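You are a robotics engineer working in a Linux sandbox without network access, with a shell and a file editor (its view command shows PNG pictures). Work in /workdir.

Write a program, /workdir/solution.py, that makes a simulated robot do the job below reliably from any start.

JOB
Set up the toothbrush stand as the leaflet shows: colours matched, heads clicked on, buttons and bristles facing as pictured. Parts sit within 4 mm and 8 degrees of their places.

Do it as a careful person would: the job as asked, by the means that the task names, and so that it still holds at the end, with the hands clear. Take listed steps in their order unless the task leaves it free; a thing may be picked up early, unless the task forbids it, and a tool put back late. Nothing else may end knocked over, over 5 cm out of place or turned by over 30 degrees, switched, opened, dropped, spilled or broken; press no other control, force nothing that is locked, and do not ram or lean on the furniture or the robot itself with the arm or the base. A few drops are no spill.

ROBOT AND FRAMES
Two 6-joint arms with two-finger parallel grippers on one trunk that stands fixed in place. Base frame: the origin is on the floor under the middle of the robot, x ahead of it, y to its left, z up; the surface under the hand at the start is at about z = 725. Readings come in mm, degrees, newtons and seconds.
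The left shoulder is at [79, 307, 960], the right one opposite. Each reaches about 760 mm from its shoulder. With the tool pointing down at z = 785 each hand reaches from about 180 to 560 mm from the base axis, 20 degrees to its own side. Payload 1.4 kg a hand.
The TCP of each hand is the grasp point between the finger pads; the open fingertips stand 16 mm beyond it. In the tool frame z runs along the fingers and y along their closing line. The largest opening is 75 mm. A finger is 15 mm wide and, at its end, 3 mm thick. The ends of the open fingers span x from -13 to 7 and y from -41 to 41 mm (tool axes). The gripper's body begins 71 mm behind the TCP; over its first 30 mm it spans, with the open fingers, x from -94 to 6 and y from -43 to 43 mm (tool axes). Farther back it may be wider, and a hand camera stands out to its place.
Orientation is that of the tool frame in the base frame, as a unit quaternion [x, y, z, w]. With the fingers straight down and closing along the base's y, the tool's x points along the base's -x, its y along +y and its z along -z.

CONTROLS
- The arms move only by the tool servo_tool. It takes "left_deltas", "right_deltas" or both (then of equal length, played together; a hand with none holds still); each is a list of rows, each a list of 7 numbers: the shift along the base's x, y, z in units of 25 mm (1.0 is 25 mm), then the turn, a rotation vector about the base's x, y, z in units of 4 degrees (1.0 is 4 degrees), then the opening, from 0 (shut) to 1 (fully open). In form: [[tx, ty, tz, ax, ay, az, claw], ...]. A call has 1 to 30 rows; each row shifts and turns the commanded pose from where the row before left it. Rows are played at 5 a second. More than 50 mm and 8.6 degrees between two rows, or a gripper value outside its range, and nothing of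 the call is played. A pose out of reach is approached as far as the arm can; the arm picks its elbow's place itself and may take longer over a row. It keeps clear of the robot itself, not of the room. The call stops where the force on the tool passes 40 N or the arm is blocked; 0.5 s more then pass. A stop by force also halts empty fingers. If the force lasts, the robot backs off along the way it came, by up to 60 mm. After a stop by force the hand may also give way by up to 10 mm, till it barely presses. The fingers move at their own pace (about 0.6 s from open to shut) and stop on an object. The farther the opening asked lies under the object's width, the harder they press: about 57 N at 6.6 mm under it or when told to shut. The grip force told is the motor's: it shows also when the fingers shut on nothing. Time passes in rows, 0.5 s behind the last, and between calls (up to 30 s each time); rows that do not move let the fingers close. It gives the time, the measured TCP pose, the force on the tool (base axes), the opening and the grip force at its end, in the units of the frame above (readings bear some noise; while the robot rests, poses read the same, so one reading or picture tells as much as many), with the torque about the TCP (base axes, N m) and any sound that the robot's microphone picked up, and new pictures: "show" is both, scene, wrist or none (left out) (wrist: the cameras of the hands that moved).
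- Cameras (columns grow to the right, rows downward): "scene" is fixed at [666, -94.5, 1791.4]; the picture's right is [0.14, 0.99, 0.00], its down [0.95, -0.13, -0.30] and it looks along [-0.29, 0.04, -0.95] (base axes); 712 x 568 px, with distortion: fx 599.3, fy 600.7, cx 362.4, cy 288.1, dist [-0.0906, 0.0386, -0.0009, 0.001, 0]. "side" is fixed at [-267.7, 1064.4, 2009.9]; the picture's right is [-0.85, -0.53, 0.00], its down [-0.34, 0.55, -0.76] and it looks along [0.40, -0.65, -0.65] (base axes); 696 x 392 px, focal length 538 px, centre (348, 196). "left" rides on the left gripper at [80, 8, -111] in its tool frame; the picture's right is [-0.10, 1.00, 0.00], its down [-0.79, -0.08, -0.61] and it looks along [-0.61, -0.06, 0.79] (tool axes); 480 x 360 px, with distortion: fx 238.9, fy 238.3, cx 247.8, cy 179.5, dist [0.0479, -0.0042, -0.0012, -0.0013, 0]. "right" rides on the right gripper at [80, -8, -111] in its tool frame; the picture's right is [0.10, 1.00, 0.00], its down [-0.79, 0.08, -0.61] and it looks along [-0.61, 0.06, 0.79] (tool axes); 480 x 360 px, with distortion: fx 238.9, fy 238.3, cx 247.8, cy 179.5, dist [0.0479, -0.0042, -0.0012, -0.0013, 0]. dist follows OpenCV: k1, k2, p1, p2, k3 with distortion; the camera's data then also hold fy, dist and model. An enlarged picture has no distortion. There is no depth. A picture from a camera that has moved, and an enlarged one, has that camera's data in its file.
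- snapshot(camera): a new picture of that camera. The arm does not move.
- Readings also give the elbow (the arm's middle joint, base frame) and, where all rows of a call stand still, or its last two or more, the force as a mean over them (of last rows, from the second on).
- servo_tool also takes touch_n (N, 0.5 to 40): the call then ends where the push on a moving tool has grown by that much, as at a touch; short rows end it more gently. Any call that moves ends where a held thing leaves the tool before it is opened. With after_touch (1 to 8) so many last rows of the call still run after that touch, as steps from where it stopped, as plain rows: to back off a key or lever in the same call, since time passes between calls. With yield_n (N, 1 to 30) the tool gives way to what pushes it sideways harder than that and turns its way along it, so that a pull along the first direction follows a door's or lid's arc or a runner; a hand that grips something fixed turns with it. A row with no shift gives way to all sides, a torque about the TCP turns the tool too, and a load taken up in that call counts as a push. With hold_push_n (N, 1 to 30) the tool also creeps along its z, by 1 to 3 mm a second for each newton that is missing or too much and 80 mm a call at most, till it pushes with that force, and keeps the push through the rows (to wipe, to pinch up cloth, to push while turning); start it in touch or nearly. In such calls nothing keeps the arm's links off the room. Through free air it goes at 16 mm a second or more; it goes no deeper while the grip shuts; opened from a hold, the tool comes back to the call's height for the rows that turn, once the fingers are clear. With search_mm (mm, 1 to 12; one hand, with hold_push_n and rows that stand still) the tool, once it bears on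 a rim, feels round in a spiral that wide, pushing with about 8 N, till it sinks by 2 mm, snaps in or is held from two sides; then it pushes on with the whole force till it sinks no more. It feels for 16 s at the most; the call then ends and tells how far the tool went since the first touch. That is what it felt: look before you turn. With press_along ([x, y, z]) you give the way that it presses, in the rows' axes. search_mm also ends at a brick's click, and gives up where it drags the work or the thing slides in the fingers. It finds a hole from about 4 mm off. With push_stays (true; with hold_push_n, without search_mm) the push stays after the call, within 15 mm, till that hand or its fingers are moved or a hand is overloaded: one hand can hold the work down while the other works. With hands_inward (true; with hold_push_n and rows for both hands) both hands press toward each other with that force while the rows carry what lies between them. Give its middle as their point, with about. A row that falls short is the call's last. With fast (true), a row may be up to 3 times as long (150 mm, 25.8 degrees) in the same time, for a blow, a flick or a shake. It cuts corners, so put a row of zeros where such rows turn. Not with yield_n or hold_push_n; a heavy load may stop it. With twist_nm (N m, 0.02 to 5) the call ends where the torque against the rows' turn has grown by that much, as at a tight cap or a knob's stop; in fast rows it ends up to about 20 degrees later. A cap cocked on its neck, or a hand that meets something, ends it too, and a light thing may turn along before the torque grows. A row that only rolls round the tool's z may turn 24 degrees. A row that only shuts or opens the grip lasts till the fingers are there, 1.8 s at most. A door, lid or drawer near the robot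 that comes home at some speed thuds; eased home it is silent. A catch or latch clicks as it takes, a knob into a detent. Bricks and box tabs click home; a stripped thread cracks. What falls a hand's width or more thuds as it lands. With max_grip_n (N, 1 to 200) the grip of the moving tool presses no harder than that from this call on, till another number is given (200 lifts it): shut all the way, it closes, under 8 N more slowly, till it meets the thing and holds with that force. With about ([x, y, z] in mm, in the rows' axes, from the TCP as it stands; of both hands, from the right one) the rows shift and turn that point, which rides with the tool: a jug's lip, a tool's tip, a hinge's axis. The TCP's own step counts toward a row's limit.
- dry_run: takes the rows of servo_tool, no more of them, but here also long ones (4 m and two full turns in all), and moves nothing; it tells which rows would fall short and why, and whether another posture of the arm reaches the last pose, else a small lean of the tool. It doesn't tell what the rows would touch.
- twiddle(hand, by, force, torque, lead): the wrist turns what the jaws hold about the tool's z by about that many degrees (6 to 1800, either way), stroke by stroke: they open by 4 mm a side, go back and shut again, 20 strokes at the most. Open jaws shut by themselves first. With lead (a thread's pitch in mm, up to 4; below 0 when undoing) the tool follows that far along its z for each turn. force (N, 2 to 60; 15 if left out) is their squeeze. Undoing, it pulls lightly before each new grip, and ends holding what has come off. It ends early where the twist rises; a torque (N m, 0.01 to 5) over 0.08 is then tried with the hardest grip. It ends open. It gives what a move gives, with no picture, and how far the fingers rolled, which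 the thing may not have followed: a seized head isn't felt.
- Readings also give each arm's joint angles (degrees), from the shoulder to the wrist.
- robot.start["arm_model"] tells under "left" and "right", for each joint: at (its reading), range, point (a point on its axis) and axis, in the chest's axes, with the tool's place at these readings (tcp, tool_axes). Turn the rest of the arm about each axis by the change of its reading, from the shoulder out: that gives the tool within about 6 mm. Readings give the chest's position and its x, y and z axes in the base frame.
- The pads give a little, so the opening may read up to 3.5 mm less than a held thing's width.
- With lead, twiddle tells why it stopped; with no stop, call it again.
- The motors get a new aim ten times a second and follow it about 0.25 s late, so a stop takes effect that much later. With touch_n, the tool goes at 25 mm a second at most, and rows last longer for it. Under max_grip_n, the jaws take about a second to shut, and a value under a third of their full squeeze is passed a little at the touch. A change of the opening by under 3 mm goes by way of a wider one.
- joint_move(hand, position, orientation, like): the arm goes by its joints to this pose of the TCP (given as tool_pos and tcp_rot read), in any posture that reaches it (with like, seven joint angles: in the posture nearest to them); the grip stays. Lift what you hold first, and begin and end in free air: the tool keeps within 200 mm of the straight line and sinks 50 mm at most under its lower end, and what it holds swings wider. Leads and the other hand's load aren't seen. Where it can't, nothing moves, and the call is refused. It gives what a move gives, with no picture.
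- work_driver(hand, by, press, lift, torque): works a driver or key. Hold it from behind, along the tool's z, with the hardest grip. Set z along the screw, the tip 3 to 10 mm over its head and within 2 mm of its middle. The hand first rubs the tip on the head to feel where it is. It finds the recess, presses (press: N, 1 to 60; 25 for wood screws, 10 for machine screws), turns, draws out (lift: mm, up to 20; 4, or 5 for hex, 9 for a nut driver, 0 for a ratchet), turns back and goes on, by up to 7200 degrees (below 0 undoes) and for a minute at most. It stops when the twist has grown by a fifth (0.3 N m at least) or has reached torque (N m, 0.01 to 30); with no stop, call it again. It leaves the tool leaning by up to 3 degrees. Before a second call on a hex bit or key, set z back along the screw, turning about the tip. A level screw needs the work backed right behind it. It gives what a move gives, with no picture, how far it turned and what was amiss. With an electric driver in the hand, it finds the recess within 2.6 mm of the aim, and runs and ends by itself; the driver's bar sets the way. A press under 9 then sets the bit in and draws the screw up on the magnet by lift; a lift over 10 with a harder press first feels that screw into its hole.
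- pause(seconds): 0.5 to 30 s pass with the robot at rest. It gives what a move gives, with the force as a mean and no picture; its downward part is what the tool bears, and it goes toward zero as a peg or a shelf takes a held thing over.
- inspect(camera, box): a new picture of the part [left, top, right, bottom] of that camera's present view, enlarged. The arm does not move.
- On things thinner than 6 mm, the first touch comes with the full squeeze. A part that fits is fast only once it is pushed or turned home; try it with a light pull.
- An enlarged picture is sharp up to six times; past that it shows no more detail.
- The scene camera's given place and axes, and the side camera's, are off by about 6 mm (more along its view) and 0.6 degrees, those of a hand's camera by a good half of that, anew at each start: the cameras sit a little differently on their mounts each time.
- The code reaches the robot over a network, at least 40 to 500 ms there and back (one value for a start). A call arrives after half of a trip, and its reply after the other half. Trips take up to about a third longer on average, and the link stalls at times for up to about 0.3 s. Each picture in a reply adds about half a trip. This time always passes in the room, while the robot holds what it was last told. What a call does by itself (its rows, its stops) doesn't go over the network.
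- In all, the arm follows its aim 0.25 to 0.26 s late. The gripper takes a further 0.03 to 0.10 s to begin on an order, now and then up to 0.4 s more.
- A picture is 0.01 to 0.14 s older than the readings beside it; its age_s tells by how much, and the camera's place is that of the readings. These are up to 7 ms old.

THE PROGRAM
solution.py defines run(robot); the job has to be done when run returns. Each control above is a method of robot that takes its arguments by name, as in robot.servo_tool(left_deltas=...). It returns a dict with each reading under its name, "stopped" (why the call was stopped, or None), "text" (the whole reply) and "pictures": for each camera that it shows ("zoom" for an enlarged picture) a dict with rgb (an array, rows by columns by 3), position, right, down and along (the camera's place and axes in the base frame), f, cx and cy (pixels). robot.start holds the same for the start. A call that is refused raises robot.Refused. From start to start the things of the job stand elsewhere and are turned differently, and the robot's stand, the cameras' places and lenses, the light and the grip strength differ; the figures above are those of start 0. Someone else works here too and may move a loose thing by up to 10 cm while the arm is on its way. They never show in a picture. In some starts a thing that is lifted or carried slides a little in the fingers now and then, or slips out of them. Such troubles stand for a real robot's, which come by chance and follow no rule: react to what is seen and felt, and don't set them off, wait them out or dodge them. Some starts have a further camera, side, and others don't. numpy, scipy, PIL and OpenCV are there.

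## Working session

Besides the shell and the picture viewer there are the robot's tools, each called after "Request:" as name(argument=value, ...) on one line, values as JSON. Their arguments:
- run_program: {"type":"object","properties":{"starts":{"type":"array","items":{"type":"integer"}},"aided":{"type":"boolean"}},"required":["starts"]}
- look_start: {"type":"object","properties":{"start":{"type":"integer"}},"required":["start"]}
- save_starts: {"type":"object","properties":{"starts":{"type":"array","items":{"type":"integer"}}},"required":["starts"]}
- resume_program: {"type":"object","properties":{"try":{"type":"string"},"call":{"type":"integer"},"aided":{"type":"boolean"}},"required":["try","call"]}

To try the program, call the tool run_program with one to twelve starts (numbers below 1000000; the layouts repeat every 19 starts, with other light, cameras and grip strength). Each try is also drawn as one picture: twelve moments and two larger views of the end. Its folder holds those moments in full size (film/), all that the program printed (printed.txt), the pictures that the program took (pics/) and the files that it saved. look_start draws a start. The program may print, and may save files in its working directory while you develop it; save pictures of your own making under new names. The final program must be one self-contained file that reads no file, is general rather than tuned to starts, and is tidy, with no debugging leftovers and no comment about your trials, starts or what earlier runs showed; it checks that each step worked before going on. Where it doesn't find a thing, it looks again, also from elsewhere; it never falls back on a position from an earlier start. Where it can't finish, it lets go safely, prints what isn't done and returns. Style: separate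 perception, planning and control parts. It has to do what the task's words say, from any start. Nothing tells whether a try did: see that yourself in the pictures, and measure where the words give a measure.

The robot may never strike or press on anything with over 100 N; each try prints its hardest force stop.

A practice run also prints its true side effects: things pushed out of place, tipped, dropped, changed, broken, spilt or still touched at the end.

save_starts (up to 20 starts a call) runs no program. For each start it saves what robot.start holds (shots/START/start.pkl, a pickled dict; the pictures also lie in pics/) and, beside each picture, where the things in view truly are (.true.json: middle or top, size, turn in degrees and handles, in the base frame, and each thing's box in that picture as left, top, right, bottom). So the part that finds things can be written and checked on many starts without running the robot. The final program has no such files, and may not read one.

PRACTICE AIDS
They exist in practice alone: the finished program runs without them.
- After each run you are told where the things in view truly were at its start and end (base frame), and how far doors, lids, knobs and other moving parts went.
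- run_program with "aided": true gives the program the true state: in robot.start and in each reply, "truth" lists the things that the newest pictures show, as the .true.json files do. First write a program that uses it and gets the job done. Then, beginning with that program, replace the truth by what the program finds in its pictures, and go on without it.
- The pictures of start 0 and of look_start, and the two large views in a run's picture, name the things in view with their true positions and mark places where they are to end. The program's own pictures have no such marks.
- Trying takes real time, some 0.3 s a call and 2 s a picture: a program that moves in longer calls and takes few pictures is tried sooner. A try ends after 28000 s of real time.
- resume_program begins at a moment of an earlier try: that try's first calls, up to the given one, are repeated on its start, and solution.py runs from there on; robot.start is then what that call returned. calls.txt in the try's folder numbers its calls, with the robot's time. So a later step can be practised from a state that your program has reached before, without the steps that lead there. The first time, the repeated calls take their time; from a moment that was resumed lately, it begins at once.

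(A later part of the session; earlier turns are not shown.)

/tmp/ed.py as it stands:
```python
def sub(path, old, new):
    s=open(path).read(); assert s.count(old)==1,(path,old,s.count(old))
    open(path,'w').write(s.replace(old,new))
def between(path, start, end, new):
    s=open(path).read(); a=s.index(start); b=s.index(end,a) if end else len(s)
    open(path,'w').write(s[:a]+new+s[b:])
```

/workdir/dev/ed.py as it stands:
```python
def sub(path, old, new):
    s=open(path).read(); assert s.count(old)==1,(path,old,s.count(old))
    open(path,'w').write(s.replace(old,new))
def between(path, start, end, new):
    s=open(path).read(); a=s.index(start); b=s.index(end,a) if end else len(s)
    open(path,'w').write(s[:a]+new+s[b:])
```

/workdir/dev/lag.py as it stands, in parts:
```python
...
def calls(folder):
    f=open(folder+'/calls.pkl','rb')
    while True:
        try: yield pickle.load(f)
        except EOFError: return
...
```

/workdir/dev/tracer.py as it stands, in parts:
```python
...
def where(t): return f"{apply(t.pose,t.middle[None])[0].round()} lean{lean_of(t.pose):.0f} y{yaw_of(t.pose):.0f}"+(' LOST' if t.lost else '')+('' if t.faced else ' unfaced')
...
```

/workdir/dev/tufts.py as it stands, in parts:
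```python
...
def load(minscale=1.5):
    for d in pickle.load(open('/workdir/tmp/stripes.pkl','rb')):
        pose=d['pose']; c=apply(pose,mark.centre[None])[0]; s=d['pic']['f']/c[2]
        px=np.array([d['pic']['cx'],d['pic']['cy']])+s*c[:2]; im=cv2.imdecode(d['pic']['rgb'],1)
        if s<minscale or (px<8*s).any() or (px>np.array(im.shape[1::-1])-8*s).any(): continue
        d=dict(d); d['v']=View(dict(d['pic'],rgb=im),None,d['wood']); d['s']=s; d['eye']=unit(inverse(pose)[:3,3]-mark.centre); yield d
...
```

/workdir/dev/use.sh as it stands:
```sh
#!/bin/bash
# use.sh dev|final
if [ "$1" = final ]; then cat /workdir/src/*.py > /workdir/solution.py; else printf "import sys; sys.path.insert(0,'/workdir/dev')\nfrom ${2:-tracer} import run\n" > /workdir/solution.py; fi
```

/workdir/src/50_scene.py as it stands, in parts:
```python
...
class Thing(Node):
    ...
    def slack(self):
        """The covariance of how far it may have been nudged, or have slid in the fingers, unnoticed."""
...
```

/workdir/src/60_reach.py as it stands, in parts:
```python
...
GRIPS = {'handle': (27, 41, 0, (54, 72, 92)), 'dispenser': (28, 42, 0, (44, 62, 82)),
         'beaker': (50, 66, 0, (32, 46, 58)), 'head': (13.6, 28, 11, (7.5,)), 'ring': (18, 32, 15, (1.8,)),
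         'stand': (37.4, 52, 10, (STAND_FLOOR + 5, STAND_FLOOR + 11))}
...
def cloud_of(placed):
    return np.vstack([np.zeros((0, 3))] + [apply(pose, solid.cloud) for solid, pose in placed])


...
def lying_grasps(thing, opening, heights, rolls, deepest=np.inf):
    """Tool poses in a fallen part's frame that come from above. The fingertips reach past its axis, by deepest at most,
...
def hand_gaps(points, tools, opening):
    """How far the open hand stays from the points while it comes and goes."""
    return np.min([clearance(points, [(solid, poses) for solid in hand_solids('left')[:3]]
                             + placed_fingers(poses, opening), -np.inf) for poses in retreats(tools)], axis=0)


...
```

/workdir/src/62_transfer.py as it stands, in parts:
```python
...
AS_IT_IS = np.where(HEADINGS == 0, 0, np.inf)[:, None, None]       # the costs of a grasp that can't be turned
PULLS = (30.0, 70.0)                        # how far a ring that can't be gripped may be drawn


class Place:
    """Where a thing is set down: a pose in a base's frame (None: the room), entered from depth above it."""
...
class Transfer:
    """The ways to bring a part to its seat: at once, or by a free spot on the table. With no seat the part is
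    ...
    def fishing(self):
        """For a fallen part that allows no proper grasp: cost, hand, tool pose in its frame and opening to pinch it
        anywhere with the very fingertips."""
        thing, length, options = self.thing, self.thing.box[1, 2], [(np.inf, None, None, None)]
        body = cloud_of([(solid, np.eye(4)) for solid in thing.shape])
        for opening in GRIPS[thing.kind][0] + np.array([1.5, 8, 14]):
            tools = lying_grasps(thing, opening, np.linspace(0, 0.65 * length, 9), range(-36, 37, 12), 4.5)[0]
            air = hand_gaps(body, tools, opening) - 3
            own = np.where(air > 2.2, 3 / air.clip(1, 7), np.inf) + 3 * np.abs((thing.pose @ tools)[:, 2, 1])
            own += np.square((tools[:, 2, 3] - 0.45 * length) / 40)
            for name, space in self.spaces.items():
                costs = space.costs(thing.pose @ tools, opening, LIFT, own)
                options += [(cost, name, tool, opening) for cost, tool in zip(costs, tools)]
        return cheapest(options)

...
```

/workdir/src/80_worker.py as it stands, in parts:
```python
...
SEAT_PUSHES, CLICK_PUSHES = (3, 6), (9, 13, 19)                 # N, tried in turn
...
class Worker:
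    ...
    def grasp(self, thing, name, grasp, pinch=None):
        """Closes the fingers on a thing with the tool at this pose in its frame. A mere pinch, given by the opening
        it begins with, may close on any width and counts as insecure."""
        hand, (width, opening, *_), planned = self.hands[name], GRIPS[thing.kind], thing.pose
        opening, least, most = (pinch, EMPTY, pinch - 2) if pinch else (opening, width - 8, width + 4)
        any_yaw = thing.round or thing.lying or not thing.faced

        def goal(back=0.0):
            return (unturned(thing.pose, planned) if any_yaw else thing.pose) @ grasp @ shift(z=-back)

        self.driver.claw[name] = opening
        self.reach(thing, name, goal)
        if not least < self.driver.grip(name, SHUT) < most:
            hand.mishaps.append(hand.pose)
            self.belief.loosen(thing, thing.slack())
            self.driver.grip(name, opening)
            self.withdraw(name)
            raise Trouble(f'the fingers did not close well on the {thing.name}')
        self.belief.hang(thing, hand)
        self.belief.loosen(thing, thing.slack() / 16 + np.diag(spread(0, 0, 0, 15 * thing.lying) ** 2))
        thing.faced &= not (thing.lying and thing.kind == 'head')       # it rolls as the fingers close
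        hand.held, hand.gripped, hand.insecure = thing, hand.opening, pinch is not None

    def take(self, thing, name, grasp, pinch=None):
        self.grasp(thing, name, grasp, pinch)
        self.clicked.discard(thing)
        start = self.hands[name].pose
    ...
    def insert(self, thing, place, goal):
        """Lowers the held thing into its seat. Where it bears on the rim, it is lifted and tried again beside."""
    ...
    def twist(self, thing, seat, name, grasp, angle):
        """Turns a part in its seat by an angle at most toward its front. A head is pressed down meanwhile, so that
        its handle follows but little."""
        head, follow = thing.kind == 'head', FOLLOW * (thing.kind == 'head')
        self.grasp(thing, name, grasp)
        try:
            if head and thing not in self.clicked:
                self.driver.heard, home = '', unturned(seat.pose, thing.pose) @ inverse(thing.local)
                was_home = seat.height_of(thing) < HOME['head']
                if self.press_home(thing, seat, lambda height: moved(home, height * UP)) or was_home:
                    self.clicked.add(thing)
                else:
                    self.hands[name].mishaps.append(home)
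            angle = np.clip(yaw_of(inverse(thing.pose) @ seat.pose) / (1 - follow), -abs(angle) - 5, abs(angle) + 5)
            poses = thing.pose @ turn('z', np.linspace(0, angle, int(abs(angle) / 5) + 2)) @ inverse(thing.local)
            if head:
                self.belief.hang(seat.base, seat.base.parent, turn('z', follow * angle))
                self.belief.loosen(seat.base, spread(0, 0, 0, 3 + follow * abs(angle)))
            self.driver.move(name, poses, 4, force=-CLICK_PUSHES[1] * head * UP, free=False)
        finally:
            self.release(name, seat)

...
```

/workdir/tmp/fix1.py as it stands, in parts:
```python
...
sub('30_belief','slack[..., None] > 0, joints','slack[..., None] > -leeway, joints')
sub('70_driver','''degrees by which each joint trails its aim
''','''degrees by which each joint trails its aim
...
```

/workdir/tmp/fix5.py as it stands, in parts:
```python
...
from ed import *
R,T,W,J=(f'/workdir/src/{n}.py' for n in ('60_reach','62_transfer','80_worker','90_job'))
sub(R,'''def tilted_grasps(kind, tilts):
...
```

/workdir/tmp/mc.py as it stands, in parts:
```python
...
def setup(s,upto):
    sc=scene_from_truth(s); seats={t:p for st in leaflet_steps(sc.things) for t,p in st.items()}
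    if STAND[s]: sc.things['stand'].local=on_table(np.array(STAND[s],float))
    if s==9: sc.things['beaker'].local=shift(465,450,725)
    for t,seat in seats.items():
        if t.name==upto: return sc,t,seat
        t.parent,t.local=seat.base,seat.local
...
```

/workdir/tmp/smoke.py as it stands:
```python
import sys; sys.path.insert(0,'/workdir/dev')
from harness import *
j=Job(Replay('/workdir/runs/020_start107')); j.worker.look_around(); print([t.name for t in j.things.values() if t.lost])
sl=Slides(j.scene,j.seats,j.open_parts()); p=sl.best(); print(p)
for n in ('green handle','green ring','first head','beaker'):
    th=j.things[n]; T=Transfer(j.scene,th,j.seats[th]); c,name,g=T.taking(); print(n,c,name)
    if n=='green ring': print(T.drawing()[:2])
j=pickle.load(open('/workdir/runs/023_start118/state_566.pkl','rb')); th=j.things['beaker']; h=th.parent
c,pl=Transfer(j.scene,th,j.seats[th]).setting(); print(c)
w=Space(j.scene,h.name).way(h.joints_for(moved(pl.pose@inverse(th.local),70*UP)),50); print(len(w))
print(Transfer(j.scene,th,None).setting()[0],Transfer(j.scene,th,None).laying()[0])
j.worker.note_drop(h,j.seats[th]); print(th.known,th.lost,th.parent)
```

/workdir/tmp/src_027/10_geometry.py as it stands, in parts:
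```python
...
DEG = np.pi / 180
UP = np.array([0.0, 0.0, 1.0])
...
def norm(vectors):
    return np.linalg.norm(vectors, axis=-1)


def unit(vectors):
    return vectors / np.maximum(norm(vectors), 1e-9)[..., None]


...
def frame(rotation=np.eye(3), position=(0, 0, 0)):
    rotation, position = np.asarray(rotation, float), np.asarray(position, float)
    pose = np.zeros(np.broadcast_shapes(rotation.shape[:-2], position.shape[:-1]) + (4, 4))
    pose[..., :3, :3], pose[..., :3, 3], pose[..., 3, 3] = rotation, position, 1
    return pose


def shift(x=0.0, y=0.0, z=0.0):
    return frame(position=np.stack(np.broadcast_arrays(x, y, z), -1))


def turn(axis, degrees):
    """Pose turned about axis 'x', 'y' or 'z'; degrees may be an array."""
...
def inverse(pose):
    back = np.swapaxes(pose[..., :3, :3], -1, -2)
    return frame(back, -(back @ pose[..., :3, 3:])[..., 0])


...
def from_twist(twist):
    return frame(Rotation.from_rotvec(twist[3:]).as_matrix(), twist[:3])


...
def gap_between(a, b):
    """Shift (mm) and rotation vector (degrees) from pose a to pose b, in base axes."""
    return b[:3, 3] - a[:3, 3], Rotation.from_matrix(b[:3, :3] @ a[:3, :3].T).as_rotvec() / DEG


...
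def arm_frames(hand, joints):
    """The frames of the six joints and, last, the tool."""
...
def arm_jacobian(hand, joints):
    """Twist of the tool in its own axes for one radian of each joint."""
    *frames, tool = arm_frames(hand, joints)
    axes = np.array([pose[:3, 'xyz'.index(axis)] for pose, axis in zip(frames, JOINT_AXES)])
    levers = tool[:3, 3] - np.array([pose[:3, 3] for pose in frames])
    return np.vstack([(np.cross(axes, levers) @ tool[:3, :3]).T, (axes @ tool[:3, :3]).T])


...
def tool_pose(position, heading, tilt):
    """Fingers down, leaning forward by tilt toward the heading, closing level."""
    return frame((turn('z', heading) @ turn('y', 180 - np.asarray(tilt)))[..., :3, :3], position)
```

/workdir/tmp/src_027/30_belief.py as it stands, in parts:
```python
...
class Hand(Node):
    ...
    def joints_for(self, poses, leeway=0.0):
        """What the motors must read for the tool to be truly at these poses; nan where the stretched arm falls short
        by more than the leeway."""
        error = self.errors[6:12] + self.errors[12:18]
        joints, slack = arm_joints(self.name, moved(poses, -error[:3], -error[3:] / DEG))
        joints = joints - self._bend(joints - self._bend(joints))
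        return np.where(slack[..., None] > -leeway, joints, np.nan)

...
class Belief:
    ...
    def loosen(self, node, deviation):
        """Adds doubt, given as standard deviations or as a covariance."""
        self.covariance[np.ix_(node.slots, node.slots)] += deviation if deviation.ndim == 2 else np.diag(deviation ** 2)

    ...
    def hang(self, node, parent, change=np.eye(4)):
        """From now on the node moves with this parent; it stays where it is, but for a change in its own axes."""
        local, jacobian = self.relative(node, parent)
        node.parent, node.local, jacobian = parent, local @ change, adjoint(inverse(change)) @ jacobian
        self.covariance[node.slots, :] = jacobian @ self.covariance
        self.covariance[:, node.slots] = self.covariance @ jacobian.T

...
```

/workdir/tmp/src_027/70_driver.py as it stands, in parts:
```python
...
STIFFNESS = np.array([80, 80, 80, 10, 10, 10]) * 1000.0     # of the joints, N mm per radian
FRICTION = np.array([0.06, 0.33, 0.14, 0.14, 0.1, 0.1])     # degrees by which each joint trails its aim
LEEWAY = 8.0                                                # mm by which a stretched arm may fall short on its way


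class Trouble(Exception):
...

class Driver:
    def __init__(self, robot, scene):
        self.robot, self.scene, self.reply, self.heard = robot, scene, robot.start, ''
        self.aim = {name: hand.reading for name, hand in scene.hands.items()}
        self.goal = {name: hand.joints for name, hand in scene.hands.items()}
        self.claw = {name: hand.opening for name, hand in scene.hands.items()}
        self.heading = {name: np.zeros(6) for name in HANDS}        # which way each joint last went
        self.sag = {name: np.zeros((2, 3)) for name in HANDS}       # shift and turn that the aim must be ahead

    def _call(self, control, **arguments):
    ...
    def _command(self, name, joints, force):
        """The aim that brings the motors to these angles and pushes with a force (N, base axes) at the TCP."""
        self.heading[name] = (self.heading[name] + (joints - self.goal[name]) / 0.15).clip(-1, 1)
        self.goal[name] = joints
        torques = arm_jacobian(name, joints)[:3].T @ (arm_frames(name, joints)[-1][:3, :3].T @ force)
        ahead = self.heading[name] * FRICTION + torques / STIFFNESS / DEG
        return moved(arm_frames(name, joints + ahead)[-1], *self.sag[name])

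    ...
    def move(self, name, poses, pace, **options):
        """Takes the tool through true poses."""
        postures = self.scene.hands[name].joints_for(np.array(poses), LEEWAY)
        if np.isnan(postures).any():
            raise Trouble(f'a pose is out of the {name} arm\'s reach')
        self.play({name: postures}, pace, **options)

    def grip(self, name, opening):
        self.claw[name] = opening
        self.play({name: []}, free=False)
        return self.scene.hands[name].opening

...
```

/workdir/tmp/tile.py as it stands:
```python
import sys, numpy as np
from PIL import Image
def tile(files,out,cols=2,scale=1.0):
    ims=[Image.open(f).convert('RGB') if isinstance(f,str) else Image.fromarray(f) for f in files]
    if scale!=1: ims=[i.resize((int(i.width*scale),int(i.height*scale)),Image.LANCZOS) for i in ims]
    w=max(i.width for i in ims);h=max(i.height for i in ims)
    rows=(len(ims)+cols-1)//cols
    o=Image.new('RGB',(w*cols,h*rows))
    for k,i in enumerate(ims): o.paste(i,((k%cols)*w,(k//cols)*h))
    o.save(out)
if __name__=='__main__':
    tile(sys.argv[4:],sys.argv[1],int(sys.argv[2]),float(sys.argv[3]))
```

```bash
cd /workdir; dev/use.sh final; cat tmp/a0.txt; d=$(ls -d runs/028* | head -1); grep -v " see " $d/log.txt | cut -c1-220
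```

```text
9 second head [676. -74. 732.] [np.float64(inf), np.float64(inf), np.float64(inf), np.float64(1.2), np.float64(inf), np.float64(inf), np.float64(inf)]
0 second head [424. -68. 732.] [np.float64(inf), np.float64(inf), np.float64(inf), np.float64(inf), np.float64(inf), np.float64(inf), np.float64(inf)]
15 second head [547. -87. 732.] [np.float64(0.9), np.float64(0.9), np.float64(1.9), np.float64(inf), np.float64(inf), np.float64(inf), np.float64(0.8)]
9 dispenser [ 710. -205.  739.] [np.float64(0.7), np.float64(0.8), np.float64(inf), np.float64(inf), np.float64(inf), np.float64(inf), np.float64(inf)]
[16 777s] AROUND lost: ['holder', 'green handle', 'orange handle', 'purple handle', 'green ring', 'orange ring', 'purple ring', 'first head', 'second head', 'third head']
[18 786s] OVER third head [ 460. -266.  739.] lean92 y158 unfaced {'centre': [467.0, -268.0, 741.0], 'yaw': -109.0, 'tilt': 84, 'foot_top_z': [727.0, 754.0]}
[22 796s] LOOK AT third head [-0.06 -0.56  0.83] [ 461. -270.  740.] lean87 y71 unfaced sd 3.9 {'centre': [467.0, -268.0, 741.0], 'yaw': -109.0, 'tilt': 84, 'foot_top_z': [727.0, 754.0]}
[22 796s] FOUND third head [ 461. -270.  740.] lean87 y71 unfaced {'centre': [467.0, -268.0, 741.0], 'yaw': -109.0, 'tilt': 84, 'foot_top_z': [727.0, 754.0]}
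[22 796s] PLAN third head inf left hd-20 t-60 at[ 494. -282.  747.] 0s [ 459. -269.  740.] lean90 y70 unfaced
[22 796s] FISH 1.2 right 27.6 ('hd-20 t10 at[ 458. -269.  753.]', array([ -0.2, -12.2,  37.1]))
[28 806s]     aligned [ 1.3 -0.6  0.6] [ 0.1  0.1 -0.1] 
[30 808s]     aligned [-1.   0.8 -1.1] [ 0.1  0.1 -0. ] 
[34 812s]     aligned [0.1 0.8 0.3] [ 0.2  0.2 -0. ] 
[35 813s]   gripped third head w 9.5 in hand [ 0.2 -0.3  0.8]
[37 815s]   lifted hd-91 t-80 at[ -1. -11.  37.] plan hd-91 t-80 at[ -0. -12.  37.] {'centre': [467.0, -267.0, 767.0], 'yaw': -109.0, 'tilt': 84, 'foot_top_z': [753.0, 780.0]}
[37 815s]   LAY -2.2 hd-9 t11 at[ 463. -405.  744.] 1s
[42 822s]     aligned [ 1.9 -2.3  2.1] [ 0.2 -0.8  0.3] rel [  1.4 -19.5   2. ] rot [  -0.4    1.2 -179.7] sd [2.5 1.6 2.4] 17.6
[43 824s]     move rel [ 0.6 -7.5 -0.1] rot [   0.2    0.3 -179.9] sd [2.7 1.7 2.4] 17.6 push -0.0 F [0.1, 0.7, 0.4] 
[44 826s]     move rel [ 0.3 -1.5 -0.3] rot [ -0.2  -0.2 180. ] sd [2.7 1.7 2.4] 17.6 push -0.0 F [0.6, 0.1, 1.4] 
[49 830s]   PUT third head rel [ 0.1  0.8 -1. ] rot [ -0.8  -7.7 179.7] sd [2.5 1.2 1.8] 15.2  {'centre': [476.0, -403.0, 733.0], 'yaw': -98.0, 'tilt': 84, 'foot_top_z': [719.0, 746.0]}
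[50 830s] PLAN third head 9.6 right hd-9 t47 at[ 480. -408.  742.] 0s [ 467. -406.  733.] lean87 y-99
[54 838s]     aligned [ 1.1  1.1 -0.5] [0.4 1.4 0.1] 
[58 842s]     aligned [-0.   0.8  0.1] [ 0.1  0.1 -0. ] 
[62 846s]     aligned [-0.7 -0.3  0.1] [ 0.   0.1 -0.1] 
[63 848s]   gripped third head w 12.0 in hand [-1.1  0.7  0.9]
[65 850s]   lifted hd98 t-40 at[-2.  9. 21.] plan hd89 t-40 at[ 0.  9. 22.] {'centre': [476.0, -402.0, 760.0], 'yaw': -98.0, 'tilt': 85, 'foot_top_z': [746.0, 775.0]}
[65 850s]   set 4.6 ('purple handle', 'hd-87 t-39 at[534. -44. 888.]', -140) 0s
[74 872s]    second view ['left'] ['hd-20 t45 at[411.  85. 944.]']
[75 875s]     move rel [ 0.2 -1.2 26. ] rot [-0.   0.2  0. ] sd [1.  1.2 1.8] 2.3 push -0.0 F [-0.4, 0.3, 0.2] 
[78 877s]     move rel [-0.1 -0.5 24.4] rot [0.1 0.1 0.1] sd [0.9 1.  0.4] 2.3 push -0.0 F [0.0, 0.4, -0.4] 
[81 880s]     move rel [-0.3  0.5 25.1] rot [-0.  -0.1 -0.1] sd [0.9 1.1 2.4] 5.0 push -0.0 F [0.7, -0.2, 0.4] 
[84 882s]     move rel [ 0.3  0.6 22.8] rot [ 0.3 -0.4 -0.2] sd [0.7 0.9 0.5] 4.9 push -0.0 F [0.3, -0.9, -0.1] 
[87 884s]     move rel [-0.3 -0.3 25.5] rot [-0.3  0.3 -0.2] sd [0.8 1.  0.5] 4.9 push -0.0 F [0.7, 0.9, 0.6] 
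[89 884s]     aligned [ 0.4 -0.4 -0.9] [-0.2  0.5  0.2] rel [ 0.2 -0.5 25.4] rot [-0.2  0.5 -0.2] sd [0.3 0.4 0.5] 4.9
[90 888s]     move rel [-1.4  0.  10.9] rot [-0.4  0.5 -0. ] sd [0.8 1.  0.7] 4.9 push -0.0 F [-0.9, 0.0, 1.4] 
[91 889s]     move rel [-3.1 -1.7 10.1] rot [-1.2  1.   0.2] sd [0.9 1.1 0.7] 4.9 push -0.0 F [0.4, 0.0, 2.0] 
[92 893s]     move rel [ 0.8  1.8 -1.2] rot [-0.2 -0.6 -0.1] sd [1.  1.1 0.8] 4.9 push 9.0 F [0.5, 0.2, 9.5] 
[93 896s]    !!  ['heard: snap']
[93 896s]     move rel [ 2.4  2.3 -7.3] rot [ 0.9 -1.1 -0.1] sd [1.  1.2 0.9] 4.9 push 13.0 F [-0.6, 0.2, 11.5] heard: snap
[98 902s]   PUT third head rel [ 0.1  0.  -0.2] rot [-0.1 -0.1 -0.1] sd [0.2 0.3 0.7] 3.8  {'centre': [541.0, -32.0, 903.0], 'yaw': 174.0, 'tilt': 1, 'foot_top_z': [867.0, 939.0]}
[103 913s] LOOK AT third head [ 0.04 -0.95  0.31] [531. -37. 903.] lean0 y174 sd 1.7 {'centre': [541.0, -32.0, 903.0], 'yaw': 174.0, 'tilt': 1, 'foot_top_z': [867.0, 939.0]}
[103 913s] TWIST third head 6.9 right by 60.0 hd34 t50 at[526. -40. 890.] {'centre': [541.0, -32.0, 903.0], 'yaw': 174.0, 'tilt': 1, 'foot_top_z': [867.0, 939.0]}
[110 934s]     aligned [-0.3  2.1 -1.8] [ 0.6  0.2 -0.4] 
[112 937s]     aligned [0.  0.3 0.2] [ 0.5 -0.5 -0.1] 
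[114 940s]     aligned [-0.4 -0.  -0.8] [ 0.3 -0.  -0.1] 
[115 941s]   gripped third head w 13.7 in hand [-2.  -1.5  0.4]
[116 948s]    !! stopped in row 30 (right hand): the arm was blocked; the commanded pose is now the measured one ['stopped in row 30 (right hand): the arm was blocked; the commanded pose is now the measured one']
[116 948s] TROUBLE in move : stopped in row 30 (right hand): the arm was blocked; the commanded pose is now the measured one
[121 953s] Trouble: stopped in row 30 (right hand): the arm was blocked; the commanded pose is now the measured one.
[126 966s] LOOK AT third head [ 0.02 -0.96  0.28] [530. -36. 903.] lean1 y174 sd 1.9 {'centre': [540.0, -31.0, 903.0], 'yaw': 174.0, 'tilt': 1, 'foot_top_z': [868.0, 939.0]}
[126 966s] TWIST third head 7.0 right by 60.0 hd34 t50 at[525. -40. 890.] {'centre': [540.0, -31.0, 903.0], 'yaw': 174.0, 'tilt': 1, 'foot_top_z': [868.0, 939.0]}
[132 979s]     aligned [0.2 1.  0.6] [0.  0.1 0.1] 
[136 984s]     aligned [-0.5 -0.4 -1.1] [-0.2  0.2  0.1] 
[138 986s]     aligned [ 0.9 -0.1  0.6] [-0.  -0.1  0. ] 
[139 988s]   gripped third head w 12.6 in hand [-0.5  0.2  0. ]
[140 995s]    !! stopped in row 30 (right hand): the arm was blocked; the commanded pose is now the measured one ['stopped in row 30 (right hand): the arm was blocked; the commanded pose is now the measured one']
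[140 995s] TROUBLE in move : stopped in row 30 (right hand): the arm was blocked; the commanded pose is now the measured one
[145 1000s] Trouble: stopped in row 30 (right hand): the arm was blocked; the commanded pose is now the measured one.
[150 1014s] LOOK AT third head [ 0.19 -0.94  0.29] [531. -37. 903.] lean1 y169 sd 2.6 {'centre': [541.0, -31.0, 903.0], 'yaw': 167.0, 'tilt': 1, 'foot_top_z': [868.0, 939.0]}
[153 1020s] LOOK AT third head [ 0.24 -0.92  0.31] [531. -37. 903.] lean1 y168 sd 1.9 {'centre': [541.0, -31.0, 903.0], 'yaw': 167.0, 'tilt': 1, 'foot_top_z': [868.0, 939.0]}
[153 1020s] TWIST third head 6.9 right by 60.0 hd28 t50 at[525. -39. 890.] {'centre': [541.0, -31.0, 903.0], 'yaw': 167.0, 'tilt': 1, 'foot_top_z': [868.0, 939.0]}
[159 1034s]     aligned [1.3 2.  1. ] [ 0.3 -0.1  0.2] 
[161 1038s]     aligned [1.1 0.7 0.6] [ 0.2 -0.4  0.2] 
[163 1040s]     aligned [0.6 0.2 0.1] [-0.1  0.2  0.2] 
[164 1042s]   gripped third head w 12.4 in hand [-0.4  0.   0.6]
[165 1049s]    !! stopped in row 30 (right hand): the arm was blocked; the commanded pose is now the measured one ['stopped in row 30 (right hand): the arm was blocked; the commanded pose is now the measured one']
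[165 1049s] TROUBLE in move : stopped in row 30 (right hand): the arm was blocked; the commanded pose is now the measured one
[170 1053s] Trouble: stopped in row 30 (right hand): the arm was blocked; the commanded pose is now the measured one.
[175 1066s] LOOK AT third head [ 0.22 -0.95  0.24] [529. -37. 903.] lean1 y161 sd 2.2 {'centre': [540.0, -31.0, 903.0], 'yaw': 161.0, 'tilt': 0, 'foot_top_z': [868.0, 939.0]}
[175 1066s] TWIST third head 6.9 right by 60.0 hd31 t50 at[524. -40. 890.] {'centre': [540.0, -31.0, 903.0], 'yaw': 161.0, 'tilt': 0, 'foot_top_z': [868.0, 939.0]}
[183 1082s]     aligned [ 0.2 -0.  -0.5] [ 0.3 -0.1 -0.2] 
[187 1086s]     aligned [-0.9  0.6  1.4] [0.3 0.  0. ] 
[189 1088s]     aligned [-0.4 -0.5 -1.2] [-0.1  0.1  0.4] 
[190 1090s]   gripped third head w 12.3 in hand [-1.2 -0.1 -0.2]
[191 1097s]    !! stopped in row 30 (right hand): the arm was blocked; the commanded pose is now the measured one ['stopped in row 30 (right hand): the arm was blocked; the commanded pose is now the measured one']
[191 1097s] TROUBLE in move : stopped in row 30 (right hand): the arm was blocked; the commanded pose is now the measured one
[196 1102s] Trouble: stopped in row 30 (right hand): the arm was blocked; the commanded pose is now the measured one.
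[196 1102s] RESULT False
```

```bash
cd /workdir; cat > tmp/blk.py <<'EOF'
import sys; sys.path.insert(0,'/workdir/dev')
from load import *
f=open('/workdir/runs/028_start218/calls.pkl','rb'); ims=[]
for n in range(200):
    try: name,k,r=pickle.load(f)
    except EOFError: break
    if n in (115,116,117,118,139,140,164,165):
        print(n,name,{a:r[a] for a in r if a.startswith('right') and 'elbow' not in a},r['clock'],r['left_tool_pos'])
        rows=np.array(k['right_deltas']); print('   rows',len(rows),rows.sum(0)[:3]*25,rows.sum(0)[3:6]*4)
        if n==116: print(rows.round(2)); print(r['text'])
    if n in (111,114,120,122) :
        for p in r['pictures'].values(): ims.append(cv2.imdecode(p['rgb'],1))
tile(ims,'/workdir/tmp/v.png',2)
EOF
python tmp/blk.py; ls runs/028_start218/film
```

```text
115 servo_tool {'right_tool_pos': [536.1, -34.6, 894.4], 'right_tcp_rot': [-0.218, 0.875, 0.157, 0.403], 'right_force': [0.0, -0.7, 0.5], 'right_mean force': [-0.04, -0.23, 0.65], 'right_moment': [-0.1, -0.02, 0.0], 'right_width': 13.7, 'right_gripper_force': 55.0, 'right_joint angles': [27.1, 31.5, 0.0, 97.2, 0.4, 83.7, 2.1], "right joints allow a turn about the tool's z of": [110.0, -120.0]} 941.3 [231.2, 498.7, 1031.7]
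   rows 1 [0. 0. 0.] [0. 0. 0.]
116 servo_tool {'right_tool_pos': [537.6, -37.4, 894.2], 'right_tcp_rot': [-0.229, 0.871, 0.15, 0.408], 'right_force': [-0.2, 0.3, 0.8], 'right_moment': [-0.05, -0.03, 0.03], 'right_width': 13.6, 'right_gripper_force': 55.0, 'right_joint angles': [26.9, 31.4, 0.0, 97.6, -0.2, 83.8, 0.4], "right joints allow a turn about the tool's z of": [120.0, -120.0]} 948.4 [231.3, 498.5, 1031.6]
   rows 30 [-62.27 -37.25 -87.91] [-9.65 17.67  0.94]
[[-0.09 -0.05 -0.12 -0.09  0.15 -0.    0.  ]
 [-0.09 -0.05 -0.12 -0.09  0.15 -0.    0.  ]
 [-0.09 -0.05 -0.12 -0.09  0.15 -0.    0.  ]
 [-0.09 -0.05 -0.12 -0.09  0.15 -0.    0.  ]
 [-0.09 -0.05 -0.12 -0.09  0.15 -0.    0.  ]
 [-0.09 -0.05 -0.12 -0.09  0.15 -0.    0.  ]
 [-0.09 -0.05 -0.12 -0.09  0.15 -0.    0.  ]
 [-0.09 -0.05 -0.12 -0.09  0.15 -0.    0.  ]
 [-0.09 -0.05 -0.12 -0.09  0.15 -0.    0.  ]
 [-0.09 -0.05 -0.12 -0.09  0.15 -0.    0.  ]
 [-0.09 -0.05 -0.12 -0.09  0.15 -0.    0.  ]
 [-0.09 -0.05 -0.12 -0.09  0.15 -0.    0.  ]
 [-0.09 -0.05 -0.12 -0.09  0.15 -0.    0.  ]
 [-0.09 -0.05 -0.12 -0.09  0.15 -0.    0.  ]
 [-0.09 -0.05 -0.12 -0.09  0.15 -0.    0.  ]
 [-0.09 -0.05 -0.12 -0.09  0.15 -0.    0.  ]
 [-0.09 -0.05 -0.12 -0.09  0.15 -0.    0.  ]
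 [-0.09 -0.05 -0.12 -0.09  0.15 -0.    0.  ]
 [-0.09 -0.05 -0.12 -0.09  0.15 -0.    0.  ]
 [-0.09 -0.05 -0.12 -0.09  0.15 -0.    0.  ]
 [-0.09 -0.05 -0.12 -0.09  0.15 -0.    0.  ]
 [-0.09 -0.05 -0.12 -0.09  0.15 -0.    0.  ]
 [-0.09 -0.05 -0.12 -0.09  0.15 -0.    0.  ]
 [-0.09 -0.05 -0.12 -0.09  0.15 -0.    0.  ]
 [-0.09 -0.05 -0.12 -0.09  0.15 -0.    0.  ]
 [-0.09 -0.05 -0.12 -0.09  0.15 -0.    0.  ]
 [-0.09 -0.05 -0.12 -0.09  0.15 -0.    0.  ]
 [-0.09 -0.05 -0.12 -0.09  0.15 -0.    0.  ]
 [-0.09 -0.05 -0.12 -0.09  0.15 -0.    0.  ]
 [ 0.01 -0.    0.01  0.13  0.04  0.35  0.  ]]
clock: 948.4
left_tool_pos: [231.3, 498.5, 1031.6]
left_tcp_rot: [-0.376, 0.91, 0.067, 0.164]
left_force: [-0.4, 0.0, -0.2]
left_moment: [-0.02, 0.0, -0.02]
left_width: 74.7
left_gripper_force: 0.1
left_joint angles: [-49.6, -10.2, 0.0, 102.0, 67.9, 88.2, -4.4]
left_elbow: [42.4, 277.6, 1222.0]
right_tool_pos: [537.6, -37.4, 894.2]
right_tcp_rot: [-0.229, 0.871, 0.15, 0.408]
right_force: [-0.2, 0.3, 0.8]
right_moment: [-0.05, -0.03, 0.03]
right_width: 13.6
right_gripper_force: 55.0
right_joint angles: [26.9, 31.4, 0.0, 97.6, -0.2, 83.8, 0.4]
right_elbow: [199.0, -230.9, 1187.1]
right joints allow a turn about the tool's z of: [120.0, -120.0]
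chest position: [0.1, -0.0, 960.2]
chest axes: [[1.0, 0.0, 0.0], [0.0, 1.0, 0.0], [0.0, 0.0, 1.0]]
stops so far: 1
stopped in row 30 (right hand): the arm was blocked; the commanded pose is now the measured one
117 servo_tool {'right_tool_pos': [537.6, -37.5, 894.1], 'right_tcp_rot': [-0.228, 0.871, 0.15, 0.408], 'right_force': [0.8, -0.1, 1.2], 'right_moment': [-0.05, -0.04, 0.0], 'right_width': 13.6, 'right_gripper_force': 55.3, 'right_joint angles': [26.9, 31.4, 0.0, 97.6, -0.2, 83.8, 0.5], "right joints allow a turn about the tool's z of": [120.0, -120.0]} 949.4 [231.3, 498.6, 1031.6]
   rows 2 [ 0.65 -0.25  0.12] [ 0.26 -0.   -0.23]
118 servo_tool {'right_tool_pos': [537.6, -37.6, 894.1], 'right_tcp_rot': [-0.228, 0.871, 0.15, 0.408], 'right_force': [0.7, 0.5, -0.3], 'right_mean force': [-0.06, 0.04, -0.09], 'right_moment': [0.04, -0.04, 0.05], 'right_width': 27.9, 'right_gripper_force': 0.0, 'right_joint angles': [26.9, 31.4, 0.0, 97.6, -0.2, 83.8, 0.5], "right joints allow a turn about the tool's z of": [120.0, -120.0]} 950.4 [231.3, 498.6, 1031.6]
   rows 1 [0. 0. 0.] [0. 0. 0.]
139 servo_tool {'right_tool_pos': [533.6, -32.7, 893.7], 'right_tcp_rot': [-0.211, 0.877, 0.161, 0.401], 'right_force': [-0.9, -0.9, 0.2], 'right_mean force': [-1.02, -0.62, -0.28], 'right_moment': [-0.03, -0.05, -0.01], 'right_width': 12.6, 'right_gripper_force': 55.1, 'right_joint angles': [27.2, 31.3, 0.0, 97.6, 0.2, 83.6, 3.2], "right joints allow a turn about the tool's z of": [110.0, -120.0]} 988.1 [230.7, 499.6, 1029.2]
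   rows 1 [0. 0. 0.] [0. 0. 0.]
140 servo_tool {'right_tool_pos': [536.6, -34.1, 895.4], 'right_tcp_rot': [-0.217, 0.874, 0.158, 0.406], 'right_force': [0.4, 0.3, -0.6], 'right_moment': [0.0, -0.05, 0.02], 'right_width': 12.6, 'right_gripper_force': 54.6, 'right_joint angles': [27.0, 31.4, 0.0, 97.4, -0.1, 83.6, 2.2], "right joints allow a turn about the tool's z of": [110.0, -120.0]} 995.2 [231.0, 499.4, 1029.1]
   rows 30 [-63.32 -36.77 -87.74] [-9.69 17.77  0.84]
164 servo_tool {'right_tool_pos': [534.4, -32.9, 893.3], 'right_tcp_rot': [-0.169, 0.888, 0.141, 0.404], 'right_force': [-0.8, 0.0, -1.2], 'right_mean force': [-0.65, -0.45, 0.17], 'right_moment': [0.01, 0.01, 0.02], 'right_width': 12.4, 'right_gripper_force': 54.9, 'right_joint angles': [28.4, 31.4, 0.0, 97.2, 0.8, 88.7, 7.4], "right joints allow a turn about the tool's z of": [110.0, -120.0]} 1041.5 [228.3, 500.8, 1030.4]
   rows 1 [0. 0. 0.] [0. 0. 0.]
165 servo_tool {'right_tool_pos': [535.2, -33.7, 893.3], 'right_tcp_rot': [-0.171, 0.886, 0.133, 0.409], 'right_force': [0.4, -0.5, -0.8], 'right_moment': [0.01, -0.07, 0.0], 'right_width': 12.4, 'right_gripper_force': 54.7, 'right_joint angles': [28.6, 31.3, 0.0, 97.5, 0.2, 89.8, 7.0], "right joints allow a turn about the tool's z of": [110.0, -120.0]} 1048.7 [228.4, 500.7, 1030.2]
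   rows 30 [-64.65 -37.28 -89.44] [-10.25  17.53  -0.35]
00_0s.png
01_68s.png
02_113s.png
03_161s.png
04_238s.png
05_338s.png
06_471s.png
07_654s.png
08_828s.png
09_903s.png
10_1001s.png
11_1102s.png
```

View /workdir/tmp/v.png

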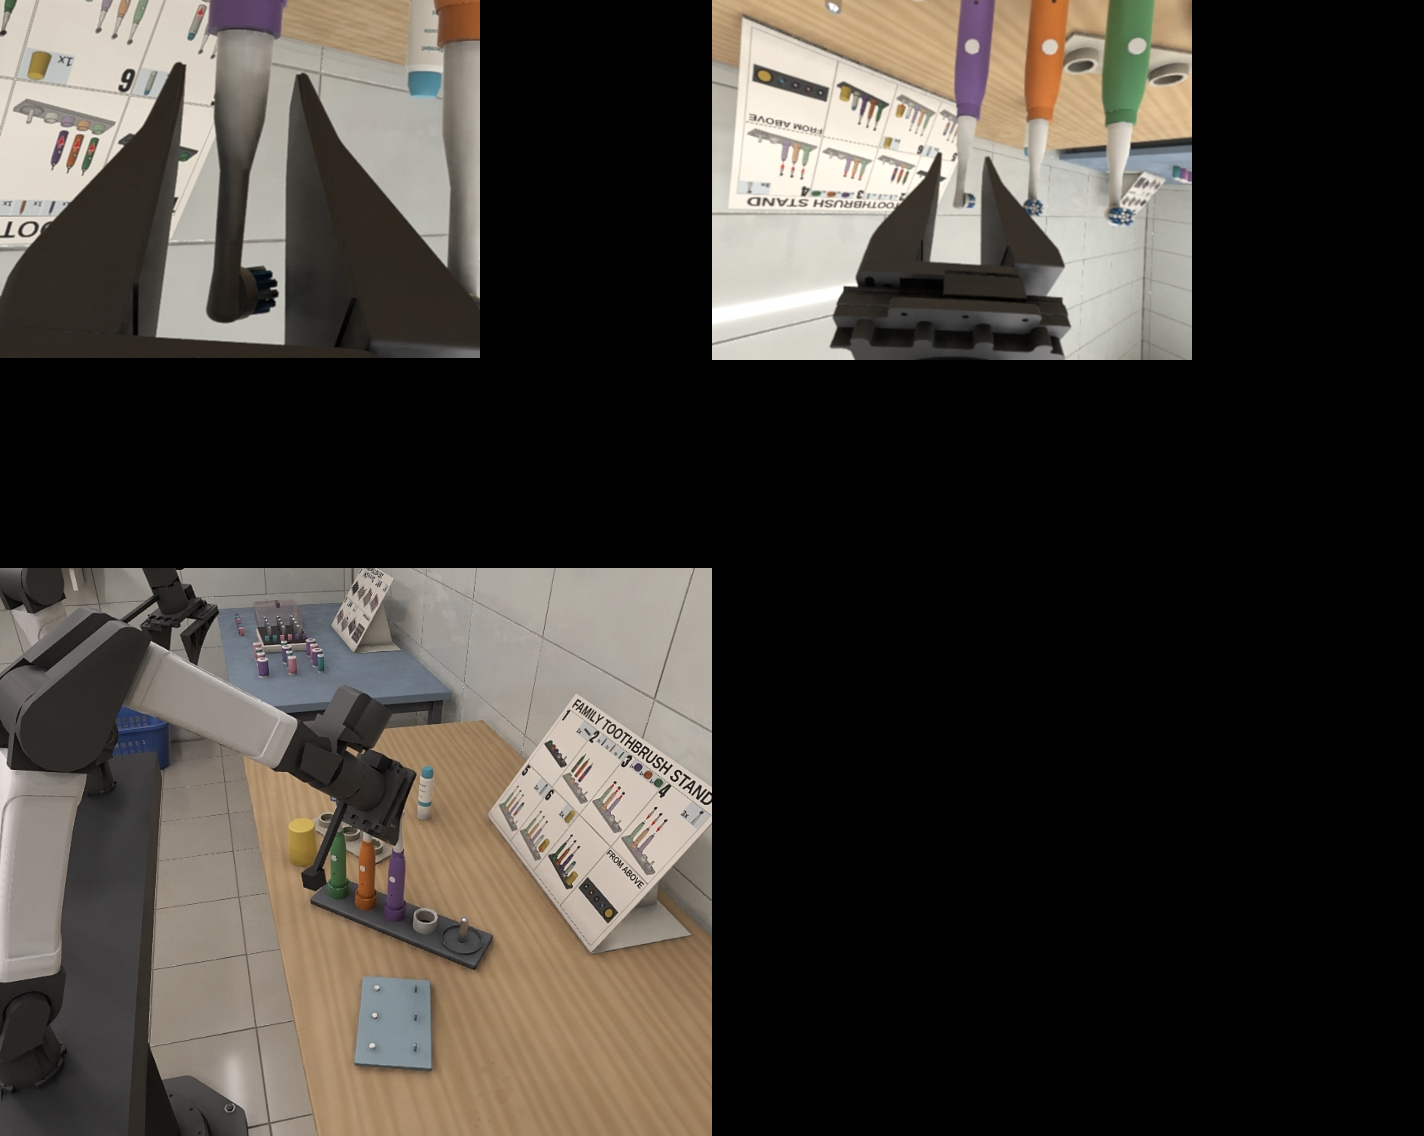

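```bash
cd /workdir; cat > tmp/blk2.py <<'EOF'
import pickle,glob,re,numpy as np
from scipy.spatial.transform import Rotation as R
out=[]
for p in sorted(glob.glob('/workdir/runs/02[0-8]*/calls.pkl')):
    f=open(p,'rb'); aim=None
    while 1:
        try: name,k,r=pickle.load(f)
        except Exception: break
        if name=='start': aim={h:[np.array(r[h+'_tool_pos']),R.from_quat(r[h+'_tcp_rot'])] for h in('left','right')}; continue
        if name!='servo_tool': continue
        for h in aim:
            if h+'_deltas' not in k: continue
            rows=np.array(k[h+'_deltas']); m=re.search(r'row (\d+)',r['stopped'] or '')
            n=len(rows)
            if m: rows=rows[:int(m[1])]
            aim[h][0]=aim[h][0]+rows[:,:3].sum(0)*25
            for q in R.from_rotvec(rows[:,3:6]*4,degrees=True).as_matrix(): aim[h][1]=R.from_matrix(q)*aim[h][1] if 0 else aim[h][1]
            d=np.linalg.norm(aim[h][0]-r[h+'_tool_pos'])
            if d>55 or 'blocked' in (r['stopped'] or ''): out.append((round(d),round(np.linalg.norm(rows[:,3:6].sum(0))*4),len(rows),n,'BLOCKED' if 'blocked' in (r['stopped'] or '') else (r['stopped'] or '')[25:50],r[h+'_force'][2],p[14:26]))
            if 'measured one' in r['text']: aim[h][0]=np.array(r[h+'_tool_pos'])
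for o in sorted(out)[-45:]: print(*o)
print([o for o in out if o[4]=='BLOCKED' and o[0]<90])
EOF
timeout 60 python tmp/blk2.py
```

```text
55 3 7 7  10.0 025_start201
55 3 7 7  12.6 025_start205
56 10 16 16  8.1 025_start206
56 10 16 16  8.5 025_start206
57 10 16 16  8.7 025_start204
57 10 16 16  9.2 025_start204
57 10 16 16  9.2 025_start204
58 10 17 17  9.5 028_start218
61 10 16 16  10.1 025_start201
65 3 6 6  9.9 025_start205
74 4 8 8  11.7 025_start206
77 4 8 8  10.5 025_start206
77 4 8 8  11.3 025_start206
79 5 8 8  11.5 028_start218
80 4 8 8  12.1 025_start201
82 5 9 9  13.1 025_start204
85 2 5 5  13.1 025_start206
107 20 30 30 BLOCKED -0.8 028_start218
109 20 30 30 BLOCKED 0.7 028_start218
111 20 30 30 BLOCKED -0.6 028_start218
114 20 30 30 BLOCKED 0.8 028_start218
[]
```

```bash
cd /workdir; cat > tmp/fix6.py <<'EOF'
import sys; sys.path.insert(0,'/workdir/dev')
from ed import *
R,T,D,W,J=(f'/workdir/src/{n}.py' for n in ('60_reach','62_transfer','70_driver','80_worker','90_job'))
sub(D,'''may fall short on its way
''','''may fall short on its way
LEAD = np.array([85.0, 15.0])                               # mm and degrees: an aim farther ahead may count as blocked
''')
sub(D,'''class Driver:
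''','''def give(name, joints, force):
    """By how many degrees the joints' aims must be ahead to push with a force (N, base axes) at the TCP."""
    return arm_jacobian(name, joints)[:3].T @ (arm_frames(name, joints)[-1][:3, :3].T @ force) / STIFFNESS / DEG


class Driver:
''')
sub(D,'''        torques = arm_jacobian(name, joints)[:3].T @ (arm_frames(name, joints)[-1][:3, :3].T @ force)
        ahead = self.heading[name] * FRICTION + torques / STIFFNESS / DEG
''','''        ahead = self.heading[name] * FRICTION + give(name, joints, force)
''')
sub(D,'''    def grip(self''','''    def lasting(self, name, poses, force):
        """As much of a force as the arm can keep up through these poses."""
        leads = [gap_between(arm_frames(name, joints)[-1], arm_frames(name, joints + give(name, joints, force))[-1])
                 for joints in self.scene.hands[name].joints_for(poses, np.inf)]
        return force / max((norm(np.array(leads)) / LEAD).max(), 1)

    def grip(self''')
sub(W,'''            self.driver.move(name, poses, 4, force=-CLICK_PUSHES[1] * head * UP, free=False)
        finally:
''','''            force = self.driver.lasting(name, poses, -CLICK_PUSHES[1] * head * UP)
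            self.driver.move(name, poses, 4, force=force, free=False)
        except Trouble:
            self.hands[name].mishaps.append(thing.pose @ grasp)
            raise
        finally:
''')
between(T,'''        anywhere with the very fingertips."""''','''            for name, space in self.spaces.items():
                costs = space.costs(thing.pose @ tools, opening''','''        anywhere with the very fingertips. They may come askew, and then turn it as they close."""
        thing, length, options = self.thing, self.thing.box[1, 2], [(np.inf, None, None, None)]
        body = cloud_of([(solid, np.eye(4)) for solid in thing.shape])
        for spare, skew in PINCHES:
            opening = GRIPS[thing.kind][0] + spare
            tools = lying_grasps(thing, opening, np.linspace(0, 0.65 * length, 9), range(-36, 37, 12), 4.5)[0]
            pivots = frame(position=(thing.pose @ tools @ PINCH_POINT)[:, :3, 3])
            tools = inverse(thing.pose) @ pivots @ turn('z', skew) @ inverse(pivots) @ thing.pose @ tools
            air = hand_gaps(body, tools, opening) - 3
            own = np.where(air > 2.2, 3 / air.clip(1, 7), np.inf) + 3 * np.abs((thing.pose @ tools)[:, 2, 1])
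            own += np.square((tools[:, 2, 3] - 0.45 * length) / 40) + abs(skew) / 8
''')
sub(T,'''may be drawn
''','''may be drawn
PINCHES = ((1.5, 0), (8, 0), (14, 0), (22, 0), (22, -28), (22, 28))        # opening beyond the part's width, and skew
PINCH_POINT = shift(z=12)
''')
sub(W,'''        self.belief.hang(thing, hand)
        self.belief.loosen(thing, thing.slack() / 16 + np''','''        self.belief.hang(thing, hand)
        if pinch:
            axis = thing.local[:3, 2]
            square = from_twist(np.r_[0, 0, 0, np.cross(axis, unit(axis * (1, 0, 1)))])
            squared = PINCH_POINT @ square @ inverse(PINCH_POINT) @ thing.local
            self.belief.hang(thing, hand, inverse(thing.local) @ squared)
            self.belief.loosen(thing, thing.slack())
        self.belief.loosen(thing, thing.slack() / 16 + np''')
EOF
python tmp/fix6.py; cat > tmp/skew.py <<'EOF'
import sys; sys.path.insert(0,'/workdir/tmp')
from mc import *
for s,name,local in pickle.load(open(f'/workdir/tmp/bad_second_head.pkl','rb')):
    sc,th,seat=setup(s,name); th.parent=None; th.local=local; r=Transfer(sc,th,seat).fishing(); print(s,r[0],r[1],r[3])
    if r[0]<99:
        L=inverse(r[2]); axis=L[:3,2]; sq=from_twist(np.r_[0,0,0,np.cross(axis,unit(axis*(1,0,1)))]); Q=PINCH_POINT@sq@inverse(PINCH_POINT)@L; print(axis,Q[:3,2],Q[:3,3])
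d=Driver.__new__(Driver); d.scene=sc
for t in (20,50):
    P=np.array([tool_pose((526,-40,890),h,t) for h in range(34,95,5)]); print(d.lasting('right',P,-13*True*UP),d.lasting('right',P,-13*False*UP))
EOF
python tmp/skew.py & (dev/use.sh final; python dev/lint.py | grep -v shadows; python tmp/smoke.py 2>&1 | tail -5); wait
```

```text
unused ['_', '__len__']
2936 lines
9 2.3762951088654423 left 35.6
[ 0.64 -0.   -0.77] [ 0.64  0.   -0.77] [-31.42   0.    52.99]
0 inf None None
15 4.958007110912797 left 35.6
[ 0.76 -0.47 -0.44] [ 0.87 -0.02 -0.5 ] [-14.64   0.34  22.43]
[ -0.  -0. -13.] [0. 0. 0.]
[-0.   -0.   -9.71] [0. 0. 0.]
beaker 0.003640193307964466 right
0.03744208540176449
9
3.220670152805254 0.37593631062431654
False True None
```

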